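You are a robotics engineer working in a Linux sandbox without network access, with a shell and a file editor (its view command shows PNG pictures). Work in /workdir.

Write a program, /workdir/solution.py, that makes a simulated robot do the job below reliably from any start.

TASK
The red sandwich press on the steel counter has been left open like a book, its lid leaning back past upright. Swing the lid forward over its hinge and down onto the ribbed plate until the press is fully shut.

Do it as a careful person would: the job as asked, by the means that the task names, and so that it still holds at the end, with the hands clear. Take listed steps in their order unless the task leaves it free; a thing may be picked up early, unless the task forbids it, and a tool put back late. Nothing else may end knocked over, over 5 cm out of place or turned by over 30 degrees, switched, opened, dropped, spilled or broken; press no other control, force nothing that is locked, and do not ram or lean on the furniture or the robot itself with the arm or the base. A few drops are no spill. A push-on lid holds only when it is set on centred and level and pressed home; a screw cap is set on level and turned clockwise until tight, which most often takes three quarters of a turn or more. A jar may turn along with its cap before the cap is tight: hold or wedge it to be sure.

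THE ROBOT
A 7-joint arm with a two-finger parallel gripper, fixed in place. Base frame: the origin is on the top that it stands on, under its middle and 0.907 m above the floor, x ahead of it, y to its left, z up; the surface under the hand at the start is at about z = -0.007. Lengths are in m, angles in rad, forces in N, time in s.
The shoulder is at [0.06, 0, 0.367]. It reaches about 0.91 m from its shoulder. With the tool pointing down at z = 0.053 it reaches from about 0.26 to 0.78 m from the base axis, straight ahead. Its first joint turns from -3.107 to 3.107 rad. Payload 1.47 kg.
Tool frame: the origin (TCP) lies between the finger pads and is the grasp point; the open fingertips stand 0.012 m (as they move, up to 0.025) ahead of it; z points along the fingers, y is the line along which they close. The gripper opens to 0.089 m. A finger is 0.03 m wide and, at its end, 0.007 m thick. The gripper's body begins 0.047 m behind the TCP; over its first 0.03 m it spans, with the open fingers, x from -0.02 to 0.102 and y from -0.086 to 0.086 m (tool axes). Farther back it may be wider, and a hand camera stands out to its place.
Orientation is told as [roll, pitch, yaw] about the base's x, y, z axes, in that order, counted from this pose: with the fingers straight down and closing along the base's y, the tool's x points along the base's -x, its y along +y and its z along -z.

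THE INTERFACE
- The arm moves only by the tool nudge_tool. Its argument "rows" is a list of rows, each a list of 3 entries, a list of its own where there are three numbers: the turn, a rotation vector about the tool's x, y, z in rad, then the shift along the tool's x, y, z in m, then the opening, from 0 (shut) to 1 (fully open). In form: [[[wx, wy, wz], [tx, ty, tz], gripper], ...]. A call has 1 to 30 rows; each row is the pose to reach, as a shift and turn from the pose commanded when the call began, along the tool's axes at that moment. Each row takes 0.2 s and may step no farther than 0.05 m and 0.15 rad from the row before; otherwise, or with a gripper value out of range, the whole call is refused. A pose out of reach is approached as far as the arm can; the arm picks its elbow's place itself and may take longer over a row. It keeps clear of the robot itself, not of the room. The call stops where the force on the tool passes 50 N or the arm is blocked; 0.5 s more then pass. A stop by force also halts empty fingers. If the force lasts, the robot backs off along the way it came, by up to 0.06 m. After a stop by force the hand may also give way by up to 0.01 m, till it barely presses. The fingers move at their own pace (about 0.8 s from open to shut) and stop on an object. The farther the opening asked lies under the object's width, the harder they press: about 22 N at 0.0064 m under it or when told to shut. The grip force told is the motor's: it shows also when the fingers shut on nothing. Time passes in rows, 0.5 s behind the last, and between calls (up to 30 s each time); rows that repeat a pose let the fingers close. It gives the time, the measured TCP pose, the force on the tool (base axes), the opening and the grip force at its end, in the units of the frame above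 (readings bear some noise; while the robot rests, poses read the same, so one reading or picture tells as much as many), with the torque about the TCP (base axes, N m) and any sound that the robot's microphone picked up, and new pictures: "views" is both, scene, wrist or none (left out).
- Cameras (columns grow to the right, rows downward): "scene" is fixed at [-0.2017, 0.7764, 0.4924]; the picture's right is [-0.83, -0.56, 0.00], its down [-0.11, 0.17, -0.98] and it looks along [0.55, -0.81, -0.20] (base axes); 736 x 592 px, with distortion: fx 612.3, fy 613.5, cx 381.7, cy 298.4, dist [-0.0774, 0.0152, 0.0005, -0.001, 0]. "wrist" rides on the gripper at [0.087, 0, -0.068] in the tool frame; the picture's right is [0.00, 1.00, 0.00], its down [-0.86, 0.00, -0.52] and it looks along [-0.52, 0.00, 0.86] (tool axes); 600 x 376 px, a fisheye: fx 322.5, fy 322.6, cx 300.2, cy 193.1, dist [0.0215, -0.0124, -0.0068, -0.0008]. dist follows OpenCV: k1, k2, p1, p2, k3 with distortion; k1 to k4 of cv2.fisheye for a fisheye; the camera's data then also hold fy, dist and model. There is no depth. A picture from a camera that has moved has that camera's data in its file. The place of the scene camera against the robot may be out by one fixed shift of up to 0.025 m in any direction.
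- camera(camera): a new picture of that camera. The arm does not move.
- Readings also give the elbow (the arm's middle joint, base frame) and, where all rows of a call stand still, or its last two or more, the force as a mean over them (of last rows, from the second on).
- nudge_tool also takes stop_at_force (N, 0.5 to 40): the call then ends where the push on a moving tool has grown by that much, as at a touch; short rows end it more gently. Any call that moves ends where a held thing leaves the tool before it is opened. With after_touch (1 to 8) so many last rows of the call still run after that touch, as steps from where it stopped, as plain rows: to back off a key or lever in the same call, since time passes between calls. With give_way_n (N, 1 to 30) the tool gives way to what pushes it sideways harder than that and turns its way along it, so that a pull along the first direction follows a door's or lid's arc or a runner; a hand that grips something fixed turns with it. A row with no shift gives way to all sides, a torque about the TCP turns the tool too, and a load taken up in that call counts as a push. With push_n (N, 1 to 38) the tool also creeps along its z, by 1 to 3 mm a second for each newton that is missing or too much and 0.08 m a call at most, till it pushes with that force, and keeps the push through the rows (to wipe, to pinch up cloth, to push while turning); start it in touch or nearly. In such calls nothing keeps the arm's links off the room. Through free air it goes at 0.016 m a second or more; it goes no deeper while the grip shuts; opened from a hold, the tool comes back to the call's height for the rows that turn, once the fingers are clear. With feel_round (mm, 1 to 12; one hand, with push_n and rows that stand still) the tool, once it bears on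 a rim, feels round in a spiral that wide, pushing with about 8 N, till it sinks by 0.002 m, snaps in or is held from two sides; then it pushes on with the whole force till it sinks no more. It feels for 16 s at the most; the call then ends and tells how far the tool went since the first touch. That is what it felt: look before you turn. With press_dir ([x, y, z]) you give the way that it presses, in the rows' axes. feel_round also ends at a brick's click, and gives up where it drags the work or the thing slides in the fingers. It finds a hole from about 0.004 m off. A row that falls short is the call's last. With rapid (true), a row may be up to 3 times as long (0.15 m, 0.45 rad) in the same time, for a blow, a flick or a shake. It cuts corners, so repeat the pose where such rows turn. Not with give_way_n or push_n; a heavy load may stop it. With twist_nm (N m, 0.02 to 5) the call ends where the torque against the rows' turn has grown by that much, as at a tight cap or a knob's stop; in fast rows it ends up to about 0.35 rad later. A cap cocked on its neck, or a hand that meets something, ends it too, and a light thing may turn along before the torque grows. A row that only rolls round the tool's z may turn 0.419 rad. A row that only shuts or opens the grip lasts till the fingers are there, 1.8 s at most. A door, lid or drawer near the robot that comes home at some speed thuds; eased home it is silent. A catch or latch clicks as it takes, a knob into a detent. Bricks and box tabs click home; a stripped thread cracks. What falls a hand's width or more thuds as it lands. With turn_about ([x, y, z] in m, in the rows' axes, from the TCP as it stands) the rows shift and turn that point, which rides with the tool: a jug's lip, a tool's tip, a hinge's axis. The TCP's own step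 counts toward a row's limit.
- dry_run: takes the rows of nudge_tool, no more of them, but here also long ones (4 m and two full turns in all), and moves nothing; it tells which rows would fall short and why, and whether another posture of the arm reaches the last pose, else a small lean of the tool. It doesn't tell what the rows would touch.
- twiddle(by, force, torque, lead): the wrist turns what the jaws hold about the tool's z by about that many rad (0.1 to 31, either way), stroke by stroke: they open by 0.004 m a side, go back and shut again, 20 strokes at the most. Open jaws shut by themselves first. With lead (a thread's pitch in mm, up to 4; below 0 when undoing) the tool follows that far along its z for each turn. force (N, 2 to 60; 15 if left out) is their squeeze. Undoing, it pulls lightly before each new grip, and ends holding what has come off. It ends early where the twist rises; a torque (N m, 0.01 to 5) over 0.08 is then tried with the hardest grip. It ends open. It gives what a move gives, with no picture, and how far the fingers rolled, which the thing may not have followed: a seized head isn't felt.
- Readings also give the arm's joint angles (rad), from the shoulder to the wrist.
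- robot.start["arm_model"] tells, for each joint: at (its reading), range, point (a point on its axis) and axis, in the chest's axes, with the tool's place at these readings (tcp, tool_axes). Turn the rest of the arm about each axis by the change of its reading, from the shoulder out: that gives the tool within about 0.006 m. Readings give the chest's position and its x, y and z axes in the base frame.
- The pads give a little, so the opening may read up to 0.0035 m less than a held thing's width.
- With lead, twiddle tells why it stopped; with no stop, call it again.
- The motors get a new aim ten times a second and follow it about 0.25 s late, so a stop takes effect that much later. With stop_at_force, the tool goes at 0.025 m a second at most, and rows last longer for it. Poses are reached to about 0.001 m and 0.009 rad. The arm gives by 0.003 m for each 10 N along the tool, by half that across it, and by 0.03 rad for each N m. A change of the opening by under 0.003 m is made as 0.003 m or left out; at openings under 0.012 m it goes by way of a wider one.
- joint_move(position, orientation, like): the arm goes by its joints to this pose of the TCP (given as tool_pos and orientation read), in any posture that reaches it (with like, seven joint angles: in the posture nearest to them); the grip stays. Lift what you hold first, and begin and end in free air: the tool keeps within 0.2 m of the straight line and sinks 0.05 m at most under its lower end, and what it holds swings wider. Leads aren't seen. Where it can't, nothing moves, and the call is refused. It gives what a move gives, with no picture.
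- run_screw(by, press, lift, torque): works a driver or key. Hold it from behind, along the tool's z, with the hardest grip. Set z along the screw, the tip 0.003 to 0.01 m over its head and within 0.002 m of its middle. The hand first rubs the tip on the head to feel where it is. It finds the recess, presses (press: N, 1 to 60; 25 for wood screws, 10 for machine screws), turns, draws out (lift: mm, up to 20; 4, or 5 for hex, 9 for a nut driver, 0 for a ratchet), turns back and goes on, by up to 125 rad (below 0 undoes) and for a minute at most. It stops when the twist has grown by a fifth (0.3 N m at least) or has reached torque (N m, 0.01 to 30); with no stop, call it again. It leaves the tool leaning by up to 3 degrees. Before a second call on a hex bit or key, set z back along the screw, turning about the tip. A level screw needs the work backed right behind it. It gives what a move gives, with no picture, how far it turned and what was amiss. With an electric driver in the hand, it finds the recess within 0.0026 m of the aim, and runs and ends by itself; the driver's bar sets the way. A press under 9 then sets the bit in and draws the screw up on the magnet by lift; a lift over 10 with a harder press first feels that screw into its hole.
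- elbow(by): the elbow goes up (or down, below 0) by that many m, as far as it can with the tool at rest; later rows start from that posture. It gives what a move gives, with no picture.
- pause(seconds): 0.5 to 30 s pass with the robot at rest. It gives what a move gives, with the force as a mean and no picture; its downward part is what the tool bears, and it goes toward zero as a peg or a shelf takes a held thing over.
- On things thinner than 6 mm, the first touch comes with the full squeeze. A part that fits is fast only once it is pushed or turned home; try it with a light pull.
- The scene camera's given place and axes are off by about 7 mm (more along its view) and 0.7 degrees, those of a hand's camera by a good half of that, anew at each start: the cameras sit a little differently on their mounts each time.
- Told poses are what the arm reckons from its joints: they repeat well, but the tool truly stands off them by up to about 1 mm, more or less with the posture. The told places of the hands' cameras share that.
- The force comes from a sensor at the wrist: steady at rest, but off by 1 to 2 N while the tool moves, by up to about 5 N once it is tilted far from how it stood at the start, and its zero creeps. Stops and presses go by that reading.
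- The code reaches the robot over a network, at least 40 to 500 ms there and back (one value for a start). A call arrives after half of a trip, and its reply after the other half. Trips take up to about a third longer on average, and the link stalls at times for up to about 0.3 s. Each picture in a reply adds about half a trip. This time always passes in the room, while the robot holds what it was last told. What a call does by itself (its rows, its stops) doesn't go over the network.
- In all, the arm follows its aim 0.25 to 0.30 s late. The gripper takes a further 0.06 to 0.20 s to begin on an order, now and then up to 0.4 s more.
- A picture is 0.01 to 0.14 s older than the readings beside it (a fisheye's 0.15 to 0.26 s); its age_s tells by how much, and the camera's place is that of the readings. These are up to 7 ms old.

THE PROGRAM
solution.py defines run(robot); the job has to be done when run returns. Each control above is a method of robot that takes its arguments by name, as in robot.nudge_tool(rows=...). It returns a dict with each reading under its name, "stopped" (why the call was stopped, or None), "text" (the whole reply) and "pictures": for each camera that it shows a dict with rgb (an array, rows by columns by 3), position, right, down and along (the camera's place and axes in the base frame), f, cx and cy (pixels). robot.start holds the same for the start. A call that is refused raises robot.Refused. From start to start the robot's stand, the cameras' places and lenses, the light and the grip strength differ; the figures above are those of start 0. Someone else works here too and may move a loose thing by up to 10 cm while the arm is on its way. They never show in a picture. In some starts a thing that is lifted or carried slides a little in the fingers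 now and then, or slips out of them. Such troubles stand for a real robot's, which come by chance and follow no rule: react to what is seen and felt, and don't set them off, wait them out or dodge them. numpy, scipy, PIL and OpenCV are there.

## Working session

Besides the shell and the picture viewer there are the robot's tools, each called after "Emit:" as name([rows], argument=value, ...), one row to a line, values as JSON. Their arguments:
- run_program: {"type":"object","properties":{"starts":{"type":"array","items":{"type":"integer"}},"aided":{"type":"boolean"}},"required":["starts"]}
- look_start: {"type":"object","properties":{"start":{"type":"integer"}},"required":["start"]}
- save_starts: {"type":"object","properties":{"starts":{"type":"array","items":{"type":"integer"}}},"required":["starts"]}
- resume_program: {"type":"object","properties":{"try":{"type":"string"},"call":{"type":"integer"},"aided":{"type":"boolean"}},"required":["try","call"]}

Start 0 reads:
time: 0.0
tool_pos: [0.3735, 0.0956, 0.6197]
orientation: [0.002, -0.002, 0.0]
wrist_force: [0.0, 0.0, 0.0]
moment: [0.0, 0.0, 0.0]
gripper_width: 0.0888
grasp_force: 0.0
joint angles: [1.611, -0.529, -0.744, 1.442, -0.4, 2.068, -2.402]
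elbow: [0.0999, -0.1131, 0.6391]
chest position: [0.0001, 0.0001, 0.3671]
chest axes: [[1.0, -0.0002, 0.0], [0.0002, 1.0, 0.0], [0.0, 0.0, 1.0]]
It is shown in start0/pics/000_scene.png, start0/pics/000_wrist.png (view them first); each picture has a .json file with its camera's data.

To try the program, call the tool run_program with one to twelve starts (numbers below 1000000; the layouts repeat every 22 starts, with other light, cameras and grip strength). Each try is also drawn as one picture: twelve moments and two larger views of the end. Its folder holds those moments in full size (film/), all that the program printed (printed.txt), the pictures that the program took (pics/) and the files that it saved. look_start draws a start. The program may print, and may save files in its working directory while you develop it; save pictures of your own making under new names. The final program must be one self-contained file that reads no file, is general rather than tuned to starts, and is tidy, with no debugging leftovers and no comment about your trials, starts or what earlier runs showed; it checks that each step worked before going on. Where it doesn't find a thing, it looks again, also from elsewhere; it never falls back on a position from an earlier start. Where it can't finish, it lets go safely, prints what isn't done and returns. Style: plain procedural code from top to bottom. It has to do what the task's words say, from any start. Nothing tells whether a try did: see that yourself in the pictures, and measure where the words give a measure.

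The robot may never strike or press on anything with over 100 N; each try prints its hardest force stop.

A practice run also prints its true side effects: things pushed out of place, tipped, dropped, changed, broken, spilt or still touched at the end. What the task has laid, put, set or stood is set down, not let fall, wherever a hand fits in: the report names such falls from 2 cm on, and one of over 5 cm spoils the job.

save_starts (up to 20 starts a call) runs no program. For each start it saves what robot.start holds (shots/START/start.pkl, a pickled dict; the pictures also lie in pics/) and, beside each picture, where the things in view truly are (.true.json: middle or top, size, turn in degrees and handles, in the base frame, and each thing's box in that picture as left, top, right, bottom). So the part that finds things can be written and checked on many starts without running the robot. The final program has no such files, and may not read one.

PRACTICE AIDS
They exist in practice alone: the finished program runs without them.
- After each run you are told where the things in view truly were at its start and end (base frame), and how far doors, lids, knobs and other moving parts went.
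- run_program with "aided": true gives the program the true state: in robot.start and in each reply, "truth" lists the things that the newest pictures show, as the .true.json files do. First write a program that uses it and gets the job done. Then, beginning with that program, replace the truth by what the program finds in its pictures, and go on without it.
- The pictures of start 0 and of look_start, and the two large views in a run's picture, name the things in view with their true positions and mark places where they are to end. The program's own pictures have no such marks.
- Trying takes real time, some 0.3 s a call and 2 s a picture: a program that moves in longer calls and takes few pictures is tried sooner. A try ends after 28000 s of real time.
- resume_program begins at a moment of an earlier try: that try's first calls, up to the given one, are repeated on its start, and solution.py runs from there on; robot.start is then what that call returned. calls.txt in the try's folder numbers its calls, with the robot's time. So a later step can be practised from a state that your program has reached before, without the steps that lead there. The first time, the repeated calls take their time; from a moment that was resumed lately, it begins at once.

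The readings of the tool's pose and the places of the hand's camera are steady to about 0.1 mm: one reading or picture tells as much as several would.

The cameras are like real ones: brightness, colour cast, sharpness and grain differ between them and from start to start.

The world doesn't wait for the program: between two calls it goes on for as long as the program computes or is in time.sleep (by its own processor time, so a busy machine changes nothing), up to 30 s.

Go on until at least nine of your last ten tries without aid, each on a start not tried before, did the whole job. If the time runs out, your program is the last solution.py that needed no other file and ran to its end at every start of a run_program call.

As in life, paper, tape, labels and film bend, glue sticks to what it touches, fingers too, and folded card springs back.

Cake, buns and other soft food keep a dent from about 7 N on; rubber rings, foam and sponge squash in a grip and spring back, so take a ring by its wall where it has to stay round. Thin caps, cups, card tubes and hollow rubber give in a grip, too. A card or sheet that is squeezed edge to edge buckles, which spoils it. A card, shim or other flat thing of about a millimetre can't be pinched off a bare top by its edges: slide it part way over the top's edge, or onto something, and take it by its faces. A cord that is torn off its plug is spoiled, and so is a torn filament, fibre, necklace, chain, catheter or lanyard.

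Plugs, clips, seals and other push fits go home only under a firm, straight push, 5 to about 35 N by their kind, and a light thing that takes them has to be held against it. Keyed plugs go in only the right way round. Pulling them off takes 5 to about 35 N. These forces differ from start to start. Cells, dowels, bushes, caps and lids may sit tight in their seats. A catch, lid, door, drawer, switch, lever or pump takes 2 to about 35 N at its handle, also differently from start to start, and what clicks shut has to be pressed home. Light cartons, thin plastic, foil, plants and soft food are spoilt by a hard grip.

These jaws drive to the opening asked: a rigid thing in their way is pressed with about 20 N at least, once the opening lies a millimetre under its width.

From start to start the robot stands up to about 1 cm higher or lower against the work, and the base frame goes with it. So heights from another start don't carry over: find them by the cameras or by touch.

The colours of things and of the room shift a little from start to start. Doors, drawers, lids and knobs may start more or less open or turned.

```bash
cd /workdir && ls -laR . | head -50 && cat start0/pics/*.json
```

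```text
.:
total 16
drwxr-xr-x  4 agent agent 4096 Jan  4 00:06 .
drwxr-xr-x 22 root  root  4096 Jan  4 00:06 ..
drwxr-xr-x  2 agent agent 4096 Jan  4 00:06 pics
drwxr-xr-x  3 agent agent 4096 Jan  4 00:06 start0

./pics:
total 8
drwxr-xr-x 2 agent agent 4096 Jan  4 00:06 .
drwxr-xr-x 4 agent agent 4096 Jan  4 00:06 ..

./start0:
total 12
drwxr-xr-x 3 agent agent 4096 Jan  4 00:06 .
drwxr-xr-x 4 agent agent 4096 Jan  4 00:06 ..
drwxr-xr-x 2 agent agent 4096 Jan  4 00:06 pics

./start0/pics:
total 752
drwxr-xr-x 2 agent agent   4096 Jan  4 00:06 .
drwxr-xr-x 3 agent agent   4096 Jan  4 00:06 ..
-rw-r--r-- 1 agent agent    277 Jan  1  1970 000_scene.json
-rw-r--r-- 1 agent agent 501921 Jan  1  1970 000_scene.png
-rw-r--r-- 1 agent agent    271 Jan  1  1970 000_wrist.json
-rw-r--r-- 1 agent agent 248094 Jan  1  1970 000_wrist.png
{"position": [-0.2017, 0.7764, 0.4924], "right": [-0.826, -0.5637, 0.0], "down": [-0.1141, 0.1671, -0.9793], "along": [0.5521, -0.8089, -0.2023], "f": 612.3, "cx": 381.7, "cy": 298.4, "fy": 613.5, "dist": [-0.0774, 0.0152, 0.0005, -0.001, 0], "model": "radial", "age_s": 0.042}{"position": [0.2876, 0.0958, 0.6874], "right": [0.0012, 1.0, 0.0009], "down": [0.855, -0.0015, 0.5186], "along": [0.5186, 0.0001, -0.855], "f": 322.5, "cx": 300.2, "cy": 193.1, "fy": 322.6, "dist": [0.0215, -0.0124, -0.0068, -0.0008], "model": "fisheye", "age_s": 0.191}
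```

View /workdir/start0/pics/000_scene.png

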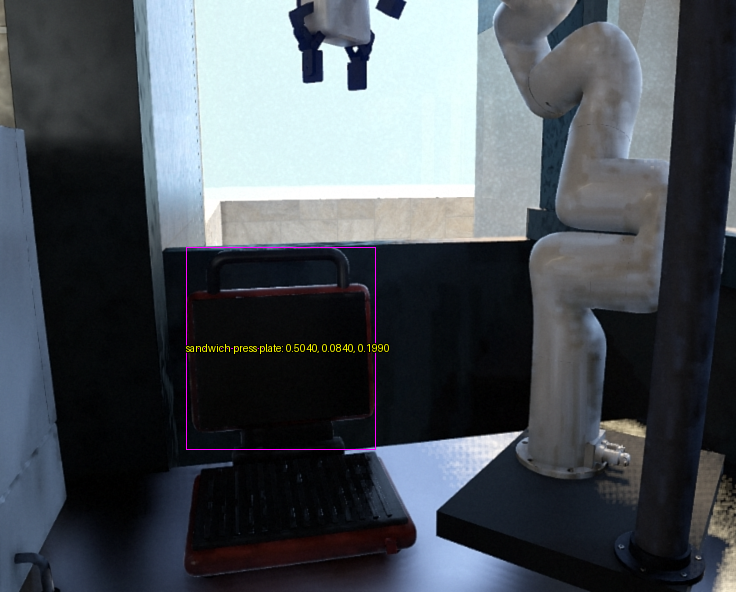

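View /workdir/start0/pics/000_wrist.png

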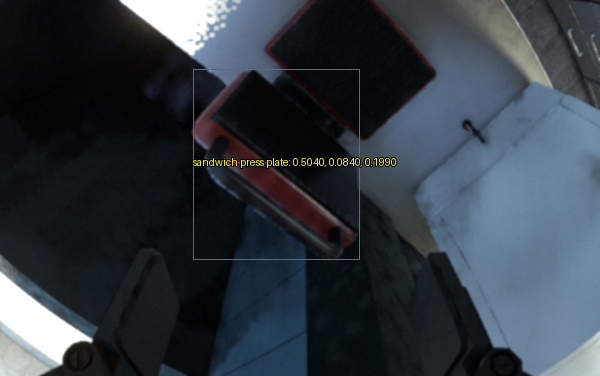

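Emit:
save_starts(starts=[0,1,2,3,4,5,6,7,8,9,10,11,12,13,14,15,16,17,18,19])

```text
shots/0: start.pkl, pics/000_scene.true.json, pics/000_wrist.true.json
shots/1: start.pkl, pics/000_scene.true.json, pics/000_wrist.true.json
shots/2: start.pkl, pics/000_scene.true.json, pics/000_wrist.true.json
shots/3: start.pkl, pics/000_scene.true.json, pics/000_wrist.true.json
shots/4: start.pkl, pics/000_scene.true.json, pics/000_wrist.true.json
shots/5: start.pkl, pics/000_scene.true.json, pics/000_wrist.true.json
shots/6: start.pkl, pics/000_scene.true.json, pics/000_wrist.true.json
shots/7: start.pkl, pics/000_scene.true.json, pics/000_wrist.true.json
shots/8: start.pkl, pics/000_scene.true.json, pics/000_wrist.true.json
shots/9: start.pkl, pics/000_scene.true.json, pics/000_wrist.true.json
shots/10: start.pkl, pics/000_scene.true.json, pics/000_wrist.true.json
shots/11: start.pkl, pics/000_scene.true.json, pics/000_wrist.true.json
shots/12: start.pkl, pics/000_scene.true.json, pics/000_wrist.true.json
shots/13: start.pkl, pics/000_scene.true.json, pics/000_wrist.true.json
shots/14: start.pkl, pics/000_scene.true.json, pics/000_wrist.true.json
shots/15: start.pkl, pics/000_scene.true.json, pics/000_wrist.true.json
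shots/16: start.pkl, pics/000_scene.true.json, pics/000_wrist.true.json
shots/17: start.pkl, pics/000_scene.true.json, pics/000_wrist.true.json
shots/18: start.pkl, pics/000_scene.true.json, pics/000_wrist.true.json
shots/19: start.pkl, pics/000_scene.true.json, pics/000_wrist.true.json
```

```bash
cd /workdir && ls -R shots | head -40; nproc; free -g; python3 -c "import cv2, scipy, numpy; print(cv2.__version__, scipy.__version__, numpy.__version__)"; pip list 2>/dev/null
```

```text
shots:
0
1
10
11
12
13
14
15
16
17
18
19
2
3
4
5
6
7
8
9

shots/0:
pics
start.pkl

shots/0/pics:
000_scene.json
000_scene.png
000_scene.true.json
000_wrist.json
000_wrist.png
000_wrist.true.json

shots/1:
pics
start.pkl

shots/1/pics:
000_scene.json
2
               total        used        free      shared  buff/cache   available
Mem:               3           0           3           0           0           3
Swap:              0           0           0
4.12.0 1.16.1 2.3.5
```

```bash
cd /workdir && cat shots/0/pics/*.true.json; echo; python3 -c "
import pickle, json, numpy as np
d=pickle.load(open('shots/0/start.pkl','rb'))
for k,v in d.items():
    if k!='pictures': print(k, v)
for k,v in d['pictures'].items():
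    print(k,{a:b for a,b in v.items() if a!='rgb'})
for i in range(20):
    d=pickle.load(open(f'shots/{i}/start.pkl','rb'))
    print(i, d['tool_pos'], d['orientation'], d['pictures']['scene']['position'], d['pictures']['scene']['along'])
    print('   ', open(f'shots/{i}/pics/000_scene.true.json').read())
"
python3 -c "
from PIL import Image
for n,(w,h) in (('scene',(368,296)),('wrist',(400,250))):
    M=Image.new('RGB',(w*5,h*4))
    for i in range(20):
        M.paste(Image.open(f'/workdir/shots/{i}/pics/000_{n}.png').resize((w,h)),((i%5)*w,(i//5)*h))
    M.save(f'/workdir/m_{n}.png')
"
```

```text
{"time_s": 0.0, "things": [{"name": "sandwich press plate", "centre": [0.504, 0.084, 0.199], "handles": [[0.519, 0.07, 0.359]], "moves": "turns", "axis": [0.68, 0.74, 0.0], "pivot": [0.471, 0.115, 0.065], "now": 100.0, "shut_open": [0.0, 100.0], "box": [186, 247, 375, 449]}]}{"time_s": 0.0, "things": [{"name": "sandwich press plate", "centre": [0.504, 0.084, 0.199], "handles": [[0.519, 0.07, 0.359]], "moves": "turns", "axis": [0.68, 0.74, 0.0], "pivot": [0.471, 0.115, 0.065], "now": 100.0, "shut_open": [0.0, 100.0], "box": [193, 69, 359, 259]}]}
stopped None
text time: 0.0
tool_pos: [0.3735, 0.0956, 0.6197]
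orientation: [0.002, -0.002, 0.0]
wrist_force: [0.0, 0.0, 0.0]
moment: [0.0, 0.0, 0.0]
gripper_width: 0.0888
grasp_force: 0.0
joint angles: [1.611, -0.529, -0.744, 1.442, -0.4, 2.068, -2.402]
elbow: [0.0999, -0.1131, 0.6391]
chest position: [0.0001, 0.0001, 0.3671]
chest axes: [[1.0, -0.0002, 0.0], [0.0002, 1.0, 0.0], [0.0, 0.0, 1.0]]
time 0.0
tool_pos [0.3735, 0.0956, 0.6197]
orientation [0.002, -0.002, 0.0]
wrist_force [0.0, 0.0, 0.0]
moment [0.0, 0.0, 0.0]
gripper_width 0.0888
grasp_force 0.0
joint angles [1.611, -0.529, -0.744, 1.442, -0.4, 2.068, -2.402]
elbow [0.0999, -0.1131, 0.6391]
chest position [0.0001, 0.0001, 0.3671]
chest axes [[1.0, -0.0002, 0.0], [0.0002, 1.0, 0.0], [0.0, 0.0, 1.0]]
arm_model {'at': [1.61024, -0.52936, -0.74316, 1.44182, -0.40038, 2.06874, -2.40175], 'range': [[-3.05433, 3.05433], [-2.02458, 2.05949], [-3.05433, 3.05433], [-0.05236, 3.15905], [-3.05433, 3.05433], [-1.65806, 3.10669], [-3.05433, 3.05433]], 'point': [[0.06, 0.0, 0.0], [0.06, 0.0, 0.0], [0.0658, -0.1478, 0.2529], [0.1, -0.1131, 0.2725], [0.3171, 0.0441, 0.4994], [0.3171, 0.0441, 0.4994], [0.3734, 0.0954, 0.4026]], 'axis': [[0.0, 0.0, 1.0], [-0.9992, -0.0395, 0.0], [0.0199, -0.5046, 0.8631], [-0.7588, 0.5545, 0.3417], [0.6482, 0.5914, 0.4797], [-0.6739, 0.7388, -0.0003], [0.0019, 0.0013, -1.0]], 'slides': [False, False, False, False, False, False, False], 'tcp': [0.3737, 0.0956, 0.2528], 'tool_axes': [[-1.0, 0.0004, -0.0019], [0.0004, 1.0, 0.0013], [0.0019, 0.0013, -1.0]]}
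scene {'position': array([-0.2017,  0.7764,  0.4924]), 'right': array([-0.826 , -0.5637,  0.    ]), 'down': array([-0.1141,  0.1671, -0.9793]), 'along': array([ 0.5521, -0.8089, -0.2023]), 'f': 612.3, 'cx': 381.7, 'cy': 298.4, 'fy': 613.5, 'dist': array([-0.0774,  0.0152,  0.0005, -0.001 ,  0.    ]), 'model': 'radial', 'age_s': 0.042}
wrist {'position': array([0.2876, 0.0958, 0.6874]), 'right': array([1.2e-03, 1.0e+00, 9.0e-04]), 'down': array([ 0.855 , -0.0015,  0.5186]), 'along': array([ 5.186e-01,  1.000e-04, -8.550e-01]), 'f': 322.5, 'cx': 300.2, 'cy': 193.1, 'fy': 322.6, 'dist': array([ 0.0215, -0.0124, -0.0068, -0.0008]), 'model': 'fisheye', 'age_s': 0.191}
0 [0.3735, 0.0956, 0.6197] [0.002, -0.002, 0.0] [-0.2017  0.7764  0.4924] [ 0.5521 -0.8089 -0.2023]
    {"time_s": 0.0, "things": [{"name": "sandwich press plate", "centre": [0.504, 0.084, 0.199], "handles": [[0.519, 0.07, 0.359]], "moves": "turns", "axis": [0.68, 0.74, 0.0], "pivot": [0.471, 0.115, 0.065], "now": 100.0, "shut_open": [0.0, 100.0], "box": [186, 247, 375, 449]}]}
1 [0.3834, 0.0787, 0.5741] [-0.002, -0.002, -0.002] [0.0537 0.961  0.4854] [ 0.2914 -0.9346 -0.204 ]
    {"time_s": 0.0, "things": [{"name": "sandwich press plate", "centre": [0.537, 0.179, 0.198], "handles": [[0.552, 0.166, 0.357]], "moves": "turns", "axis": [0.66, 0.75, 0.0], "pivot": [0.502, 0.21, 0.063], "now": 100.0, "shut_open": [0.0, 100.0], "box": [118, 253, 316, 466]}]}
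2 [0.2364, 0.3121, 0.6084] [-0.001, 0.0, 0.0] [-0.3641  0.5438  0.6726] [ 0.7985 -0.438  -0.413 ]
    {"time_s": 0.0, "things": [{"name": "sandwich press plate", "centre": [0.501, 0.137, 0.196], "handles": [[0.516, 0.123, 0.356]], "moves": "turns", "axis": [0.67, 0.74, 0.0], "pivot": [0.467, 0.168, 0.062], "now": 100.0, "shut_open": [0.0, 100.0], "box": [272, 212, 456, 415]}]}
3 [0.3205, 0.0058, 0.5673] [0.0, 0.0, -0.002] [0.1482 0.8805 0.5621] [ 0.1415 -0.9483 -0.284 ]
    {"time_s": 0.0, "things": [{"name": "sandwich press plate", "centre": [0.509, 0.036, 0.198], "handles": [[0.522, 0.02, 0.357]], "moves": "turns", "axis": [0.75, 0.66, 0.0], "pivot": [0.479, 0.07, 0.063], "now": 100.0, "shut_open": [0.0, 100.0], "box": [150, 248, 335, 453]}]}
4 [0.3995, 0.241, 0.6038] [0.0, 0.002, 0.0] [-0.1438  0.7813  0.631 ] [ 0.5674 -0.7297 -0.3815]
    {"time_s": 0.0, "things": [{"name": "sandwich press plate", "centre": [0.558, 0.149, 0.198], "handles": [[0.572, 0.135, 0.357]], "moves": "turns", "axis": [0.7, 0.71, 0.0], "pivot": [0.525, 0.181, 0.063], "now": 100.0, "shut_open": [0.0, 100.0], "box": [191, 215, 377, 409]}]}
5 [0.3039, 0.2469, 0.5809] [0.0, 0.002, 0.0] [-0.1301  0.8052  0.6158] [ 0.4863 -0.8035 -0.3433]
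    {"time_s": 0.0, "things": [{"name": "sandwich press plate", "centre": [0.511, 0.119, 0.197], "handles": [[0.526, 0.105, 0.356]], "moves": "turns", "axis": [0.68, 0.73, 0.0], "pivot": [0.477, 0.151, 0.062], "now": 100.0, "shut_open": [0.0, 100.0], "box": [191, 233, 367, 417]}]}
6 [0.3893, 0.2504, 0.5617] [0.0, 0.0, -0.002] [-0.0512  0.8256  0.6376] [ 0.3633 -0.8438 -0.3949]
    {"time_s": 0.0, "things": [{"name": "sandwich press plate", "centre": [0.482, 0.081, 0.196], "handles": [[0.496, 0.066, 0.356]], "moves": "turns", "axis": [0.72, 0.69, 0.0], "pivot": [0.45, 0.114, 0.062], "now": 100.0, "shut_open": [0.0, 100.0], "box": [164, 224, 363, 434]}]}
7 [0.3837, -0.0783, 0.5815] [0.0, 0.0, 0.0] [-0.0916  0.8394  0.5452] [ 0.5024 -0.8248 -0.2595]
    {"time_s": 0.0, "things": [{"name": "sandwich press plate", "centre": [0.561, 0.136, 0.205], "handles": [[0.575, 0.122, 0.364]], "moves": "turns", "axis": [0.71, 0.71, 0.0], "pivot": [0.528, 0.168, 0.07], "now": 100.0, "shut_open": [0.0, 100.0], "box": [160, 247, 344, 441]}]}
8 [0.4291, 0.1736, 0.5684] [0.0, 0.0, -0.002] [-0.2932  0.6653  0.4835] [ 0.7676 -0.6094 -0.1984]
    {"time_s": 0.0, "things": [{"name": "sandwich press plate", "centre": [0.53, 0.092, 0.204], "handles": [[0.543, 0.077, 0.363]], "moves": "turns", "axis": [0.76, 0.65, 0.0], "pivot": [0.5, 0.127, 0.069], "now": 100.0, "shut_open": [0.0, 100.0], "box": [264, 230, 458, 442]}]}
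9 [0.1983, 0.3624, 0.5467] [0.0, 0.0, -0.002] [-0.3259  0.5991  0.6447] [ 0.7684 -0.538  -0.3466]
    {"time_s": 0.0, "things": [{"name": "sandwich press plate", "centre": [0.513, 0.097, 0.204], "handles": [[0.528, 0.083, 0.363]], "moves": "turns", "axis": [0.67, 0.74, 0.0], "pivot": [0.479, 0.127, 0.069], "now": 100.0, "shut_open": [0.0, 100.0], "box": [254, 236, 424, 419]}]}
10 [0.2993, 0.1147, 0.6343] [0.0, 0.0, 0.0] [-0.101   0.8156  0.5494] [ 0.5022 -0.822  -0.2686]
    {"time_s": 0.0, "things": [{"name": "sandwich press plate", "centre": [0.542, 0.099, 0.2], "handles": [[0.555, 0.084, 0.36]], "moves": "turns", "axis": [0.76, 0.65, 0.0], "pivot": [0.512, 0.134, 0.066], "now": 100.0, "shut_open": [0.0, 100.0], "box": [172, 251, 358, 448]}]}
11 [0.3975, -0.1103, 0.5328] [0.0, 0.0, 0.004] [-0.1334  0.7334  0.6603] [ 0.5615 -0.7334 -0.3834]
    {"time_s": 0.0, "things": [{"name": "sandwich press plate", "centre": [0.558, 0.098, 0.2], "handles": [[0.573, 0.083, 0.359]], "moves": "turns", "axis": [0.71, 0.7, 0.0], "pivot": [0.526, 0.13, 0.065], "now": 100.0, "shut_open": [0.0, 100.0], "box": [212, 243, 388, 426]}]}
12 [0.1639, 0.3423, 0.5455] [0.0, 0.0, 0.0] [-0.1692  0.7576  0.6691] [ 0.5217 -0.7592 -0.3891]
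    {"time_s": 0.0, "things": [{"name": "sandwich press plate", "centre": [0.505, 0.111, 0.203], "handles": [[0.521, 0.098, 0.362]], "moves": "turns", "axis": [0.65, 0.76, 0.0], "pivot": [0.47, 0.141, 0.068], "now": 100.0, "shut_open": [0.0, 100.0], "box": [181, 242, 362, 430]}]}
13 [0.2337, 0.3819, 0.5462] [0.0, 0.0, 0.0] [-0.3142  0.6054  0.6262] [ 0.8102 -0.4827 -0.3325]
    {"time_s": 0.0, "things": [{"name": "sandwich press plate", "centre": [0.549, 0.16, 0.2], "handles": [[0.564, 0.146, 0.36]], "moves": "turns", "axis": [0.69, 0.72, 0.0], "pivot": [0.516, 0.192, 0.066], "now": 100.0, "shut_open": [0.0, 100.0], "box": [273, 231, 441, 417]}]}
14 [0.3624, 0.1104, 0.6199] [0.002, -0.002, -0.002] [-0.3035  0.5555  0.6355] [ 0.7843 -0.5264 -0.3284]
    {"time_s": 0.0, "things": [{"name": "sandwich press plate", "centre": [0.538, 0.041, 0.206], "handles": [[0.551, 0.026, 0.365]], "moves": "turns", "axis": [0.77, 0.64, 0.0], "pivot": [0.509, 0.077, 0.071], "now": 100.0, "shut_open": [0.0, 100.0], "box": [287, 236, 457, 427]}]}
15 [0.2551, 0.2967, 0.6057] [-0.002, 0.0, 0.0] [-0.355   0.5743  0.6221] [ 0.7855 -0.5107 -0.3496]
    {"time_s": 0.0, "things": [{"name": "sandwich press plate", "centre": [0.505, 0.095, 0.202], "handles": [[0.52, 0.081, 0.361]], "moves": "turns", "axis": [0.69, 0.73, 0.0], "pivot": [0.472, 0.126, 0.067], "now": 100.0, "shut_open": [0.0, 100.0], "box": [254, 225, 436, 427]}]}
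16 [0.1603, 0.3575, 0.5659] [0.002, 0.0, 0.0] [-0.37    0.506   0.5834] [ 0.8743 -0.4093 -0.2609]
    {"time_s": 0.0, "things": [{"name": "sandwich press plate", "centre": [0.583, 0.074, 0.201], "handles": [[0.597, 0.059, 0.361]], "moves": "turns", "axis": [0.76, 0.65, 0.0], "pivot": [0.554, 0.109, 0.067], "now": 100.0, "shut_open": [0.0, 100.0], "box": [295, 233, 471, 437]}]}
17 [0.2361, 0.4334, 0.548] [-0.002, 0.0, 0.0] [-0.3311  0.6248  0.5305] [ 0.8335 -0.5026 -0.2295]
    {"time_s": 0.0, "things": [{"name": "sandwich press plate", "centre": [0.539, 0.132, 0.203], "handles": [[0.554, 0.118, 0.363]], "moves": "turns", "axis": [0.68, 0.74, 0.0], "pivot": [0.505, 0.163, 0.069], "now": 100.0, "shut_open": [0.0, 100.0], "box": [286, 240, 466, 439]}]}
18 [0.3009, 0.2501, 0.625] [-0.002, 0.002, 0.0] [-0.3583  0.6569  0.4849] [ 0.8431 -0.5059 -0.1826]
    {"time_s": 0.0, "things": [{"name": "sandwich press plate", "centre": [0.535, 0.211, 0.198], "handles": [[0.551, 0.199, 0.357]], "moves": "turns", "axis": [0.62, 0.78, 0.0], "pivot": [0.5, 0.24, 0.063], "now": 100.0, "shut_open": [0.0, 100.0], "box": [245, 252, 418, 441]}]}
19 [0.1366, 0.4054, 0.5385] [0.0, 0.001, 0.0] [-0.4259  0.5038  0.623 ] [ 0.878  -0.3638 -0.3112]
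    {"time_s": 0.0, "things": [{"name": "sandwich press plate", "centre": [0.517, 0.132, 0.2], "handles": [[0.532, 0.118, 0.359]], "moves": "turns", "axis": [0.67, 0.74, 0.0], "pivot": [0.483, 0.163, 0.065], "now": 100.0, "shut_open": [0.0, 100.0], "box": [281, 243, 453, 440]}]}
```

View /workdir/m_scene.png

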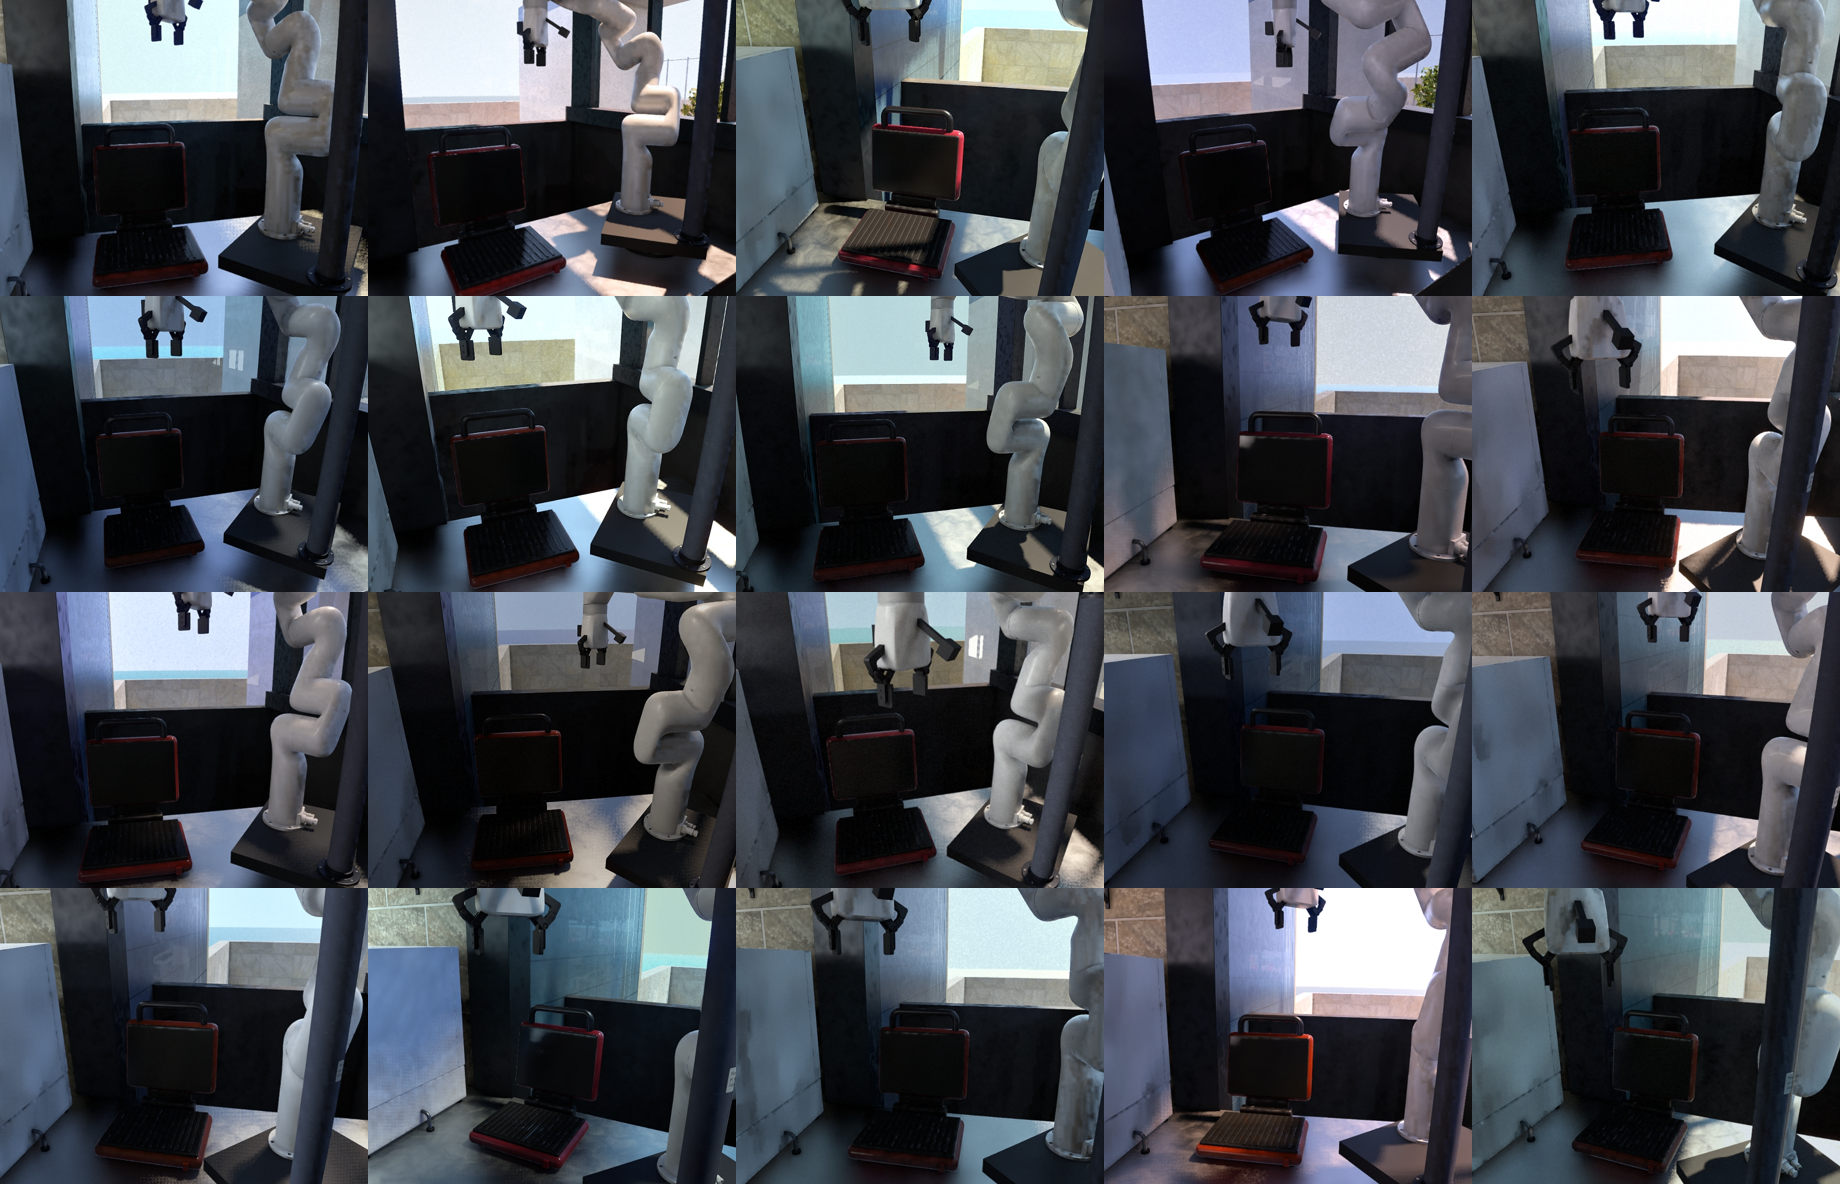

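View /workdir/m_wrist.png

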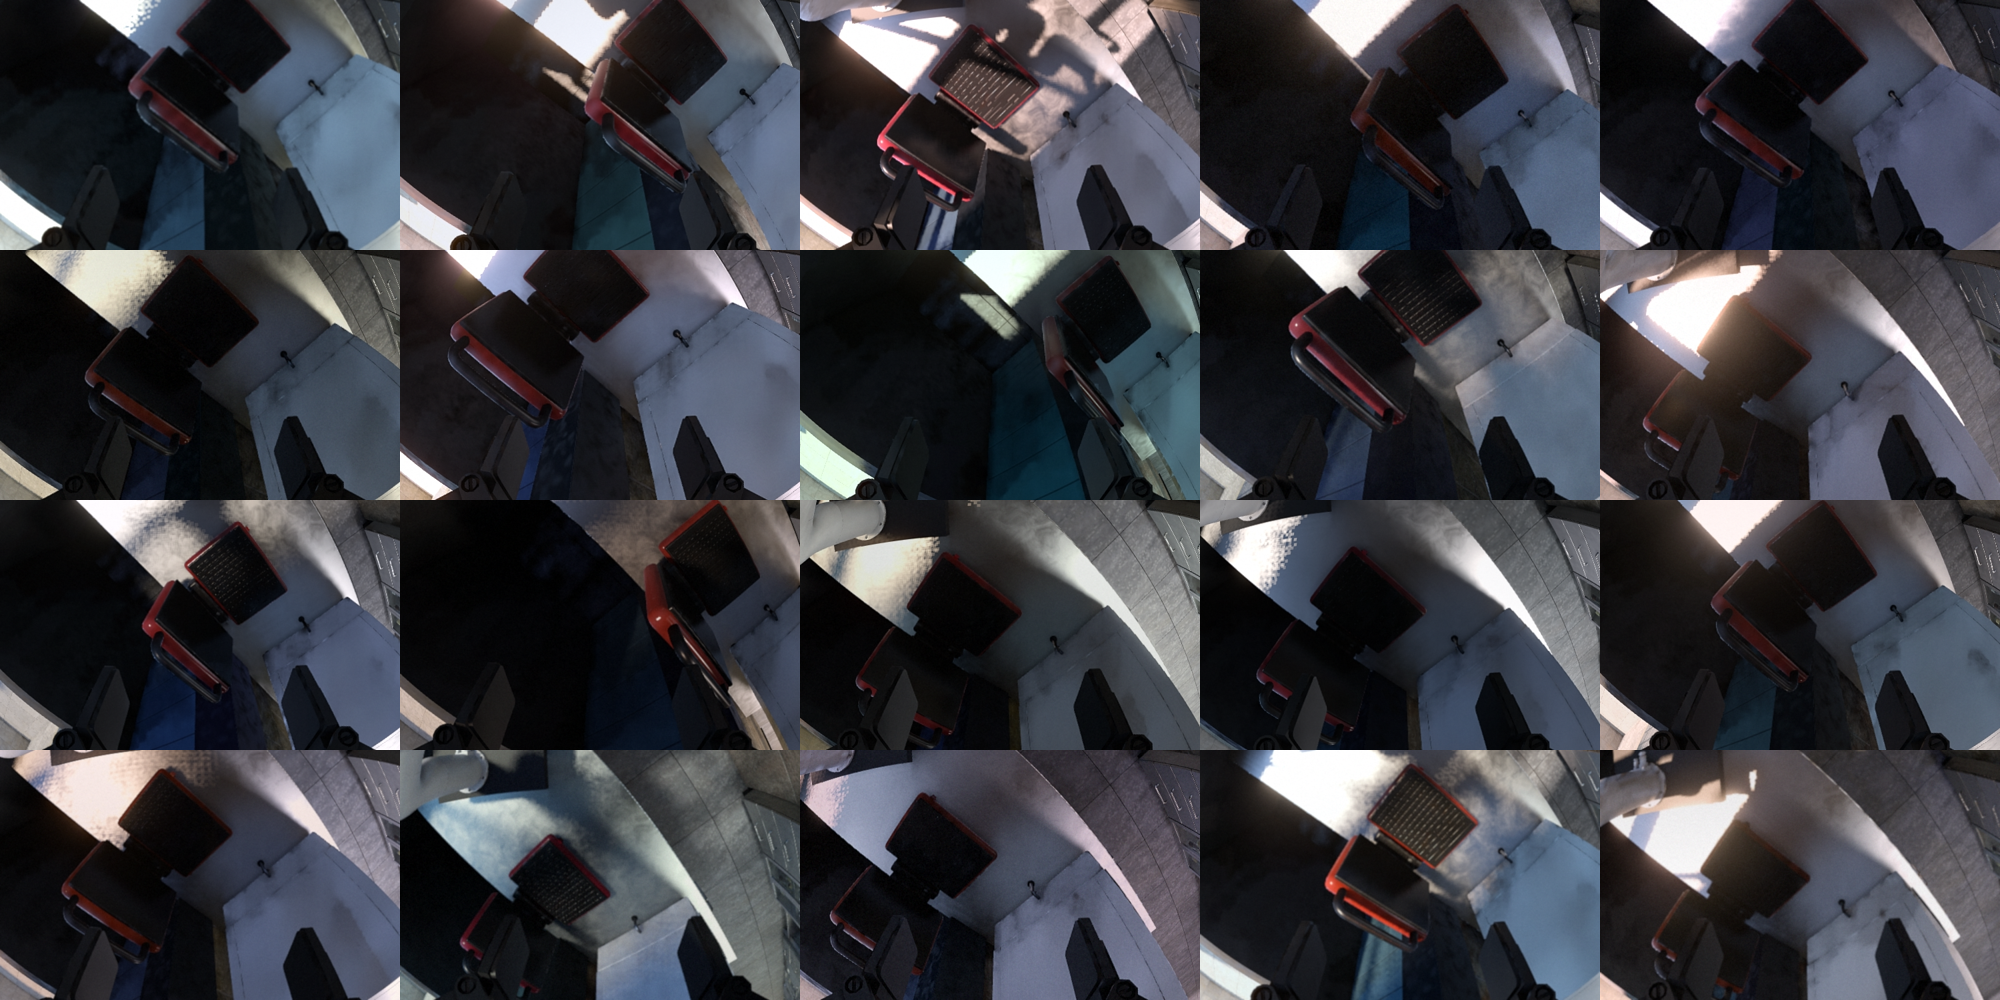

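```bash
cd /workdir && python3 -c "
from PIL import Image
import numpy as np, json
M=Image.new('RGB',(1800,1000))
for k,i in enumerate([2,18,8]):
    b=json.load(open(f'shots/{i}/pics/000_scene.true.json'))['things'][0]['box']
    im=Image.open(f'shots/{i}/pics/000_scene.png').convert('RGB').crop((b[0]-70,b[1]-20,b[0]+200,b[1]+370)).resize((600,867),Image.LANCZOS)
    a=(np.asarray(im)/255.)**0.5*255
    M.paste(Image.fromarray(a.astype('uint8')),(k*600,0))
M.crop((0,0,1800,867)).save('v.png')
"
```

```text
(no output)
```

View /workdir/v.png

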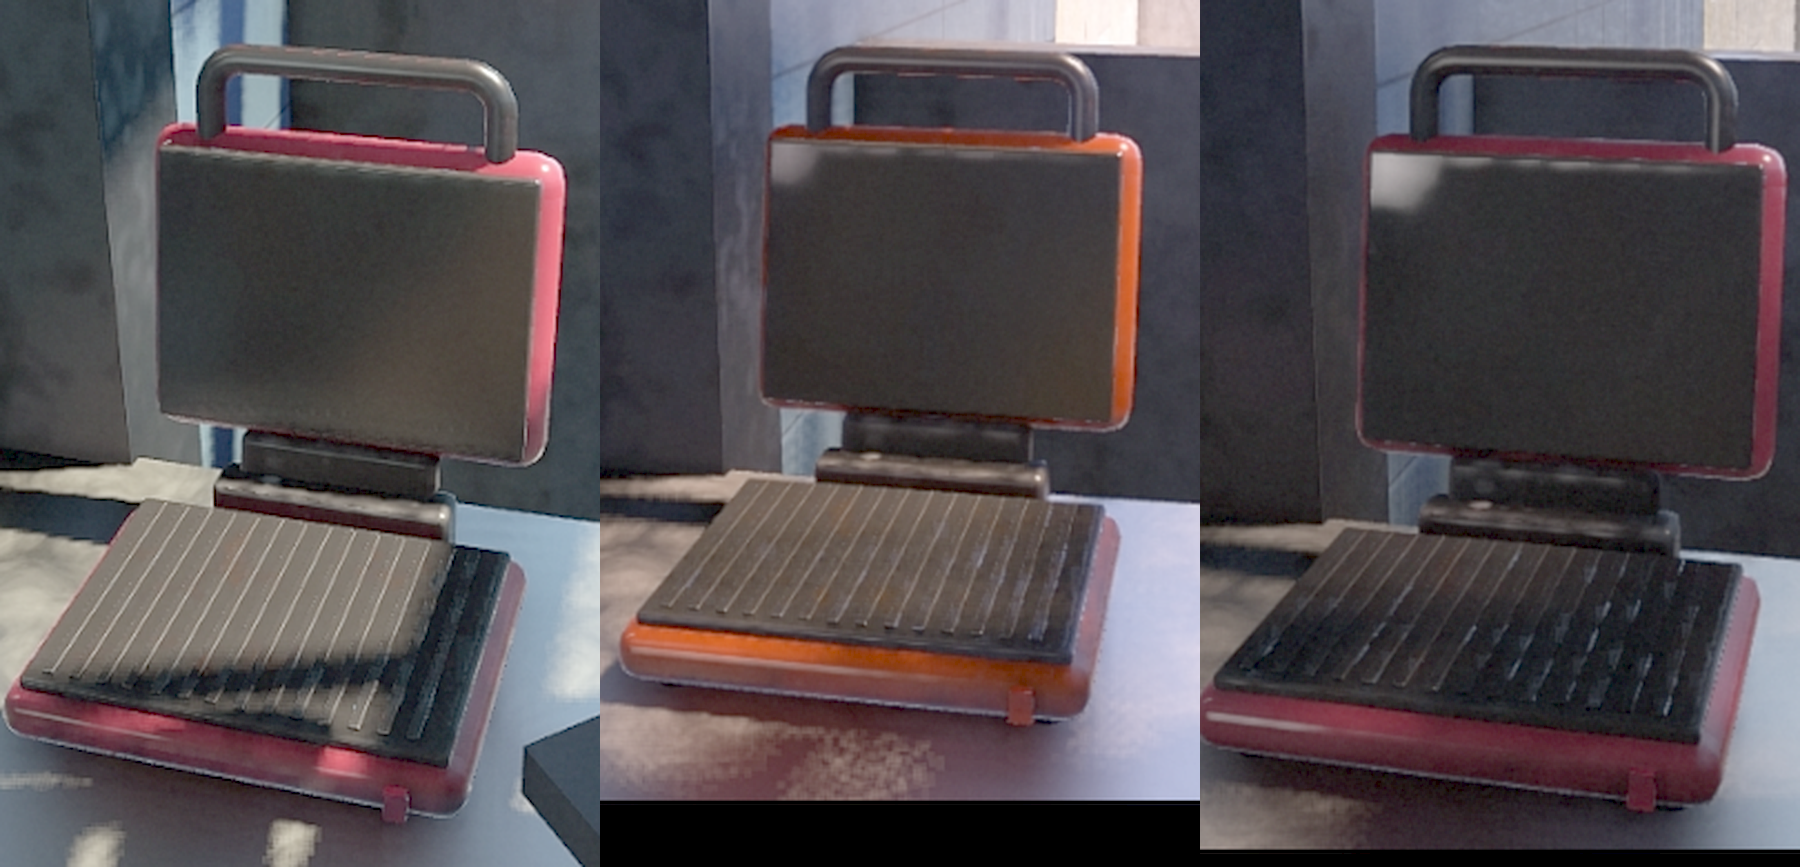

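```bash
cd /workdir && cat > solution.py <<'EOF'
import numpy as np
from scipy.spatial.transform import Rotation as Rot

DOWN = np.diag([-1.0, 1.0, -1.0])
UP = np.array([0, 0, 1.0])

def pose_of(r):
    return np.array(r["tool_pos"], float), Rot.from_euler("xyz", r["orientation"]).as_matrix() @ DOWN

def rows_through(r, poses, grip, step=0.03, turn=0.12):
    p0, R0 = pose_of(r)
    rows, pa, Ra = [], p0, R0
    for pb, Rb in poses:
        w = Rot.from_matrix(Ra.T @ Rb).as_rotvec()
        n = max(1, int(np.ceil(max(np.linalg.norm(pb - pa) / step, np.linalg.norm(w) / turn))))
        for k in range(1, n + 1):
            p = pa + (pb - pa) * k / n
            R = Ra @ Rot.from_rotvec(w * k / n).as_matrix()
            rows.append([Rot.from_matrix(R0.T @ R).as_rotvec().tolist(), (R0.T @ (p - p0)).tolist(), grip])
        pa, Ra = pb, Rb
    return rows

def show(tag, r):
    print(tag, r["text"].replace("\n", " | ").split("| elbow")[0], r["stopped"], [l for l in r["text"].split("\n") if "sound" in l])

def run(robot):
    r = robot.start
    print(r["truth"])
    t = r["truth"]
    t = t["things"][0] if isinstance(t, dict) else t[0]
    piv = np.array(t["pivot"]); h = np.array(t["handles"][0])
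    a = np.array(t["axis"]); a /= np.linalg.norm(a)
    f = np.cross(UP, a)
    yaw = np.arctan2(a[1], a[0])
    P = lambda x, y, z: piv + x * a + y * f + z * UP
    Rz = lambda y: Rot.from_euler("z", y).as_matrix() @ DOWN
    Ra = lambda d: Rot.from_rotvec(a * np.radians(d)).as_matrix()
    Rf = lambda d: Rot.from_rotvec(f * np.radians(d)).as_matrix()
    views = [(P(0, 0.25, 0.42), Rz(yaw - np.pi / 2)),
             (P(0, 0.25, 0.25), Ra(-15) @ Rz(yaw - np.pi / 2)),
             (P(-0.1, 0.18, 0.38), Rz(yaw - np.pi / 4)),
             (P(-0.14, 0.06, 0.40), Rz(yaw)),
             (P(0, -0.04, 0.40), Ra(-10) @ Rz(yaw))]
    for v in views:
        rows = rows_through(r, [v], 1.0)
        print(robot.dry_run(rows=rows)["text"])
        r = robot.nudge_tool(rows=rows, views="both")
        show("view", r)
    r = robot.nudge_tool(rows=rows_through(r, [(h + 0.05 * (Ra(-10) @ UP), Ra(-10) @ Rz(yaw))], 0.7), views="both")
    show("pre", r)
    r = robot.nudge_tool(rows=rows_through(r, [(h, Ra(-10) @ Rz(yaw))], 0.7), views="both", stop_at_force=6)
    show("at", r)
    r = robot.nudge_tool(rows=[[[0, 0, 0], [0, 0, 0], 0.0]] * 3, views="both")
    show("grip", r)
    for d in range(10, 101, 10):
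        poses = [(piv + Ra(-e) @ (h - piv), Ra(-10 - 0.4 * e) @ Rz(yaw)) for e in np.linspace(d - 8, d, 5)]
        r = robot.nudge_tool(rows=rows_through(r, poses, 0.0), views="both" if d % 50 == 0 else "none")
        show(f"swing {d}", r)
        F = np.array(r["wrist_force"]); q = np.array(r["tool_pos"]) - piv; u = q / np.linalg.norm(q)
        print("   radial", F @ u, "tang(open+)", F @ np.cross(a, u), "axial", F @ a, "r", np.linalg.norm(q))
    r = robot.nudge_tool(rows=[[[0, 0, 0], [0, 0, 0], 0.5]] * 3, views="both")
    show("open", r)
    p, R = pose_of(r)
    r = robot.nudge_tool(rows=rows_through(r, [(p - 0.08 * R[:, 2], R)], 0.5), views="both")
    show("back", r)
    for v in [(P(0, 0.25, 0.25), Rz(yaw - np.pi / 2)), (P(-0.14, 0.15, 0.25), Rz(yaw))]:
        r = robot.nudge_tool(rows=rows_through(r, [v], 1.0), views="both")
        show("view", r)
    print(r["text"])
EOF
```

```text
(no output)
```

Emit:
run_program(starts=[2], aided=true)

```text
start 2: the program ran to its end; ended at 57 s after 27 calls; force stops 0; side effects: none; picture: runs/002_start2/film.png
truly, at the start (base frame, m): sandwich press plate middle [0.501, 0.137, 0.196], turned to 100.0 degrees (shut 0.0, open 100.0)
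truly, at the end (base frame, m): sandwich press plate middle [0.362, 0.264, 0.083], turned to -0.0 degrees (shut 0.0, open 100.0); sandwich press switch middle [0.203, 0.259, 0.018], turned to -7.0 degrees (shut -7.0, open 7.0); sandwich press middle [0.379, 0.248, 0.024], turned -132.0 degrees
truly, parts that move: sandwich press plate turns from 0 (shut) to 100 (open) degrees: 100 at the start, -0 to 100 on the way, -0 at the end; sandwich press switch turns from -7 (shut) to 7 (open) degrees: -7 at the start, -7 to -7 on the way, -7 at the end
[2.197, 0.471, -0.873, 2.203, -0.33, 1.025, -2.436]  None []
   radial 1.5626060441768634 tang(open+) -3.0123475263379085 axial -7.165550705227208 r 0.3010035714073838
swing 90 time: 40.6 | tool_pos: [0.2492, 0.3648, 0.1279] | orientation: [-0.805, 0.002, 0.834] | wrist_force: [-4.1, -2.5, -3.0] | moment: [-0.49, 0.14, 0.06] | gripper_width: 0.0215 | grasp_force: 27.6 | joint angles: [2.051, 0.616, -0.672, 2.126, -0.347, 1.007, -2.328]  None []
   radial 0.6756886650203627 tang(open+) -3.2253486751887306 axial -4.60506592925059 r 0.3008486164169615
swing 100 time: 42.8 | tool_pos: [0.2444, 0.3696, 0.0768] | orientation: [-0.871, 0.002, 0.833] | wrist_force: [-4.2, -3.9, -3.0] | moment: [-0.38, 0.04, 0.16] | gripper_width: 0.0215 | grasp_force: 28.0 | joint angles: [1.909, 0.757, -0.494, 2.026, -0.412, 1.018, -2.206]  None []
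   radial 0.3468064130127989 tang(open+) -3.02077074818938 axial -5.710001260980719 r 0.3006864812391804
open time: 46.3 | tool_pos: [0.2443, 0.3697, 0.0745] | orientation: [-0.878, 0.001, 0.832] | wrist_force: [-0.3, -0.1, 0.5] | mean force: [-0.42, -0.2, 0.24] | moment: [-0.04, 0.1, 0.05] | gripper_width: 0.044 | grasp_force: 0.0 | joint angles: [1.908, 0.766, -0.489, 2.019, -0.414, 1.021, -2.203]  None []
back time: 48.2 | tool_pos: [0.2007, 0.4141, 0.1312] | orientation: [-0.864, -0.012, 0.832] | wrist_force: [-0.5, -0.5, -0.1] | moment: [-0.06, 0.02, 0.08] | gripper_width: 0.044 | grasp_force: 0.1 | joint angles: [1.951, 0.689, -0.452, 1.888, -0.387, 1.227, -2.215]  None []
view time: 52.5 | tool_pos: [0.2822, 0.3354, 0.3121] | orientation: [0.0, 0.002, -0.736] | wrist_force: [-0.2, -0.2, 0.1] | moment: [0.04, -0.05, 0.0] | gripper_width: 0.0887 | grasp_force: 0.1 | joint angles: [1.747, -0.276, -0.714, 2.3, -0.204, 1.061, -1.251]  None []
view time: 56.5 | tool_pos: [0.2609, 0.1643, 0.3112] | orientation: [0.005, -0.003, 0.84] | wrist_force: [-0.4, 0.0, -0.2] | moment: [0.0, -0.05, 0.0] | gripper_width: 0.0887 | grasp_force: 0.1 | joint angles: [1.672, -1.1, -0.763, 2.665, -0.665, 1.457, -2.634]  None []
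time: 56.5
tool_pos: [0.2609, 0.1643, 0.3112]
orientation: [0.005, -0.003, 0.84]
wrist_force: [-0.4, 0.0, -0.2]
moment: [0.0, -0.05, 0.0]
gripper_width: 0.0887
grasp_force: 0.1
joint angles: [1.672, -1.1, -0.763, 2.665, -0.665, 1.457, -2.634]
elbow: [0.1211, -0.2389, 0.534]
joints allow a turn about the tool's z of: [6.283, -1.047]
chest position: [0.0, 0.0, 0.3671]
chest axes: [[1.0, 0.0, 0.0], [0.0, 1.0, 0.0], [0.0, 0.0, 1.0]]
```

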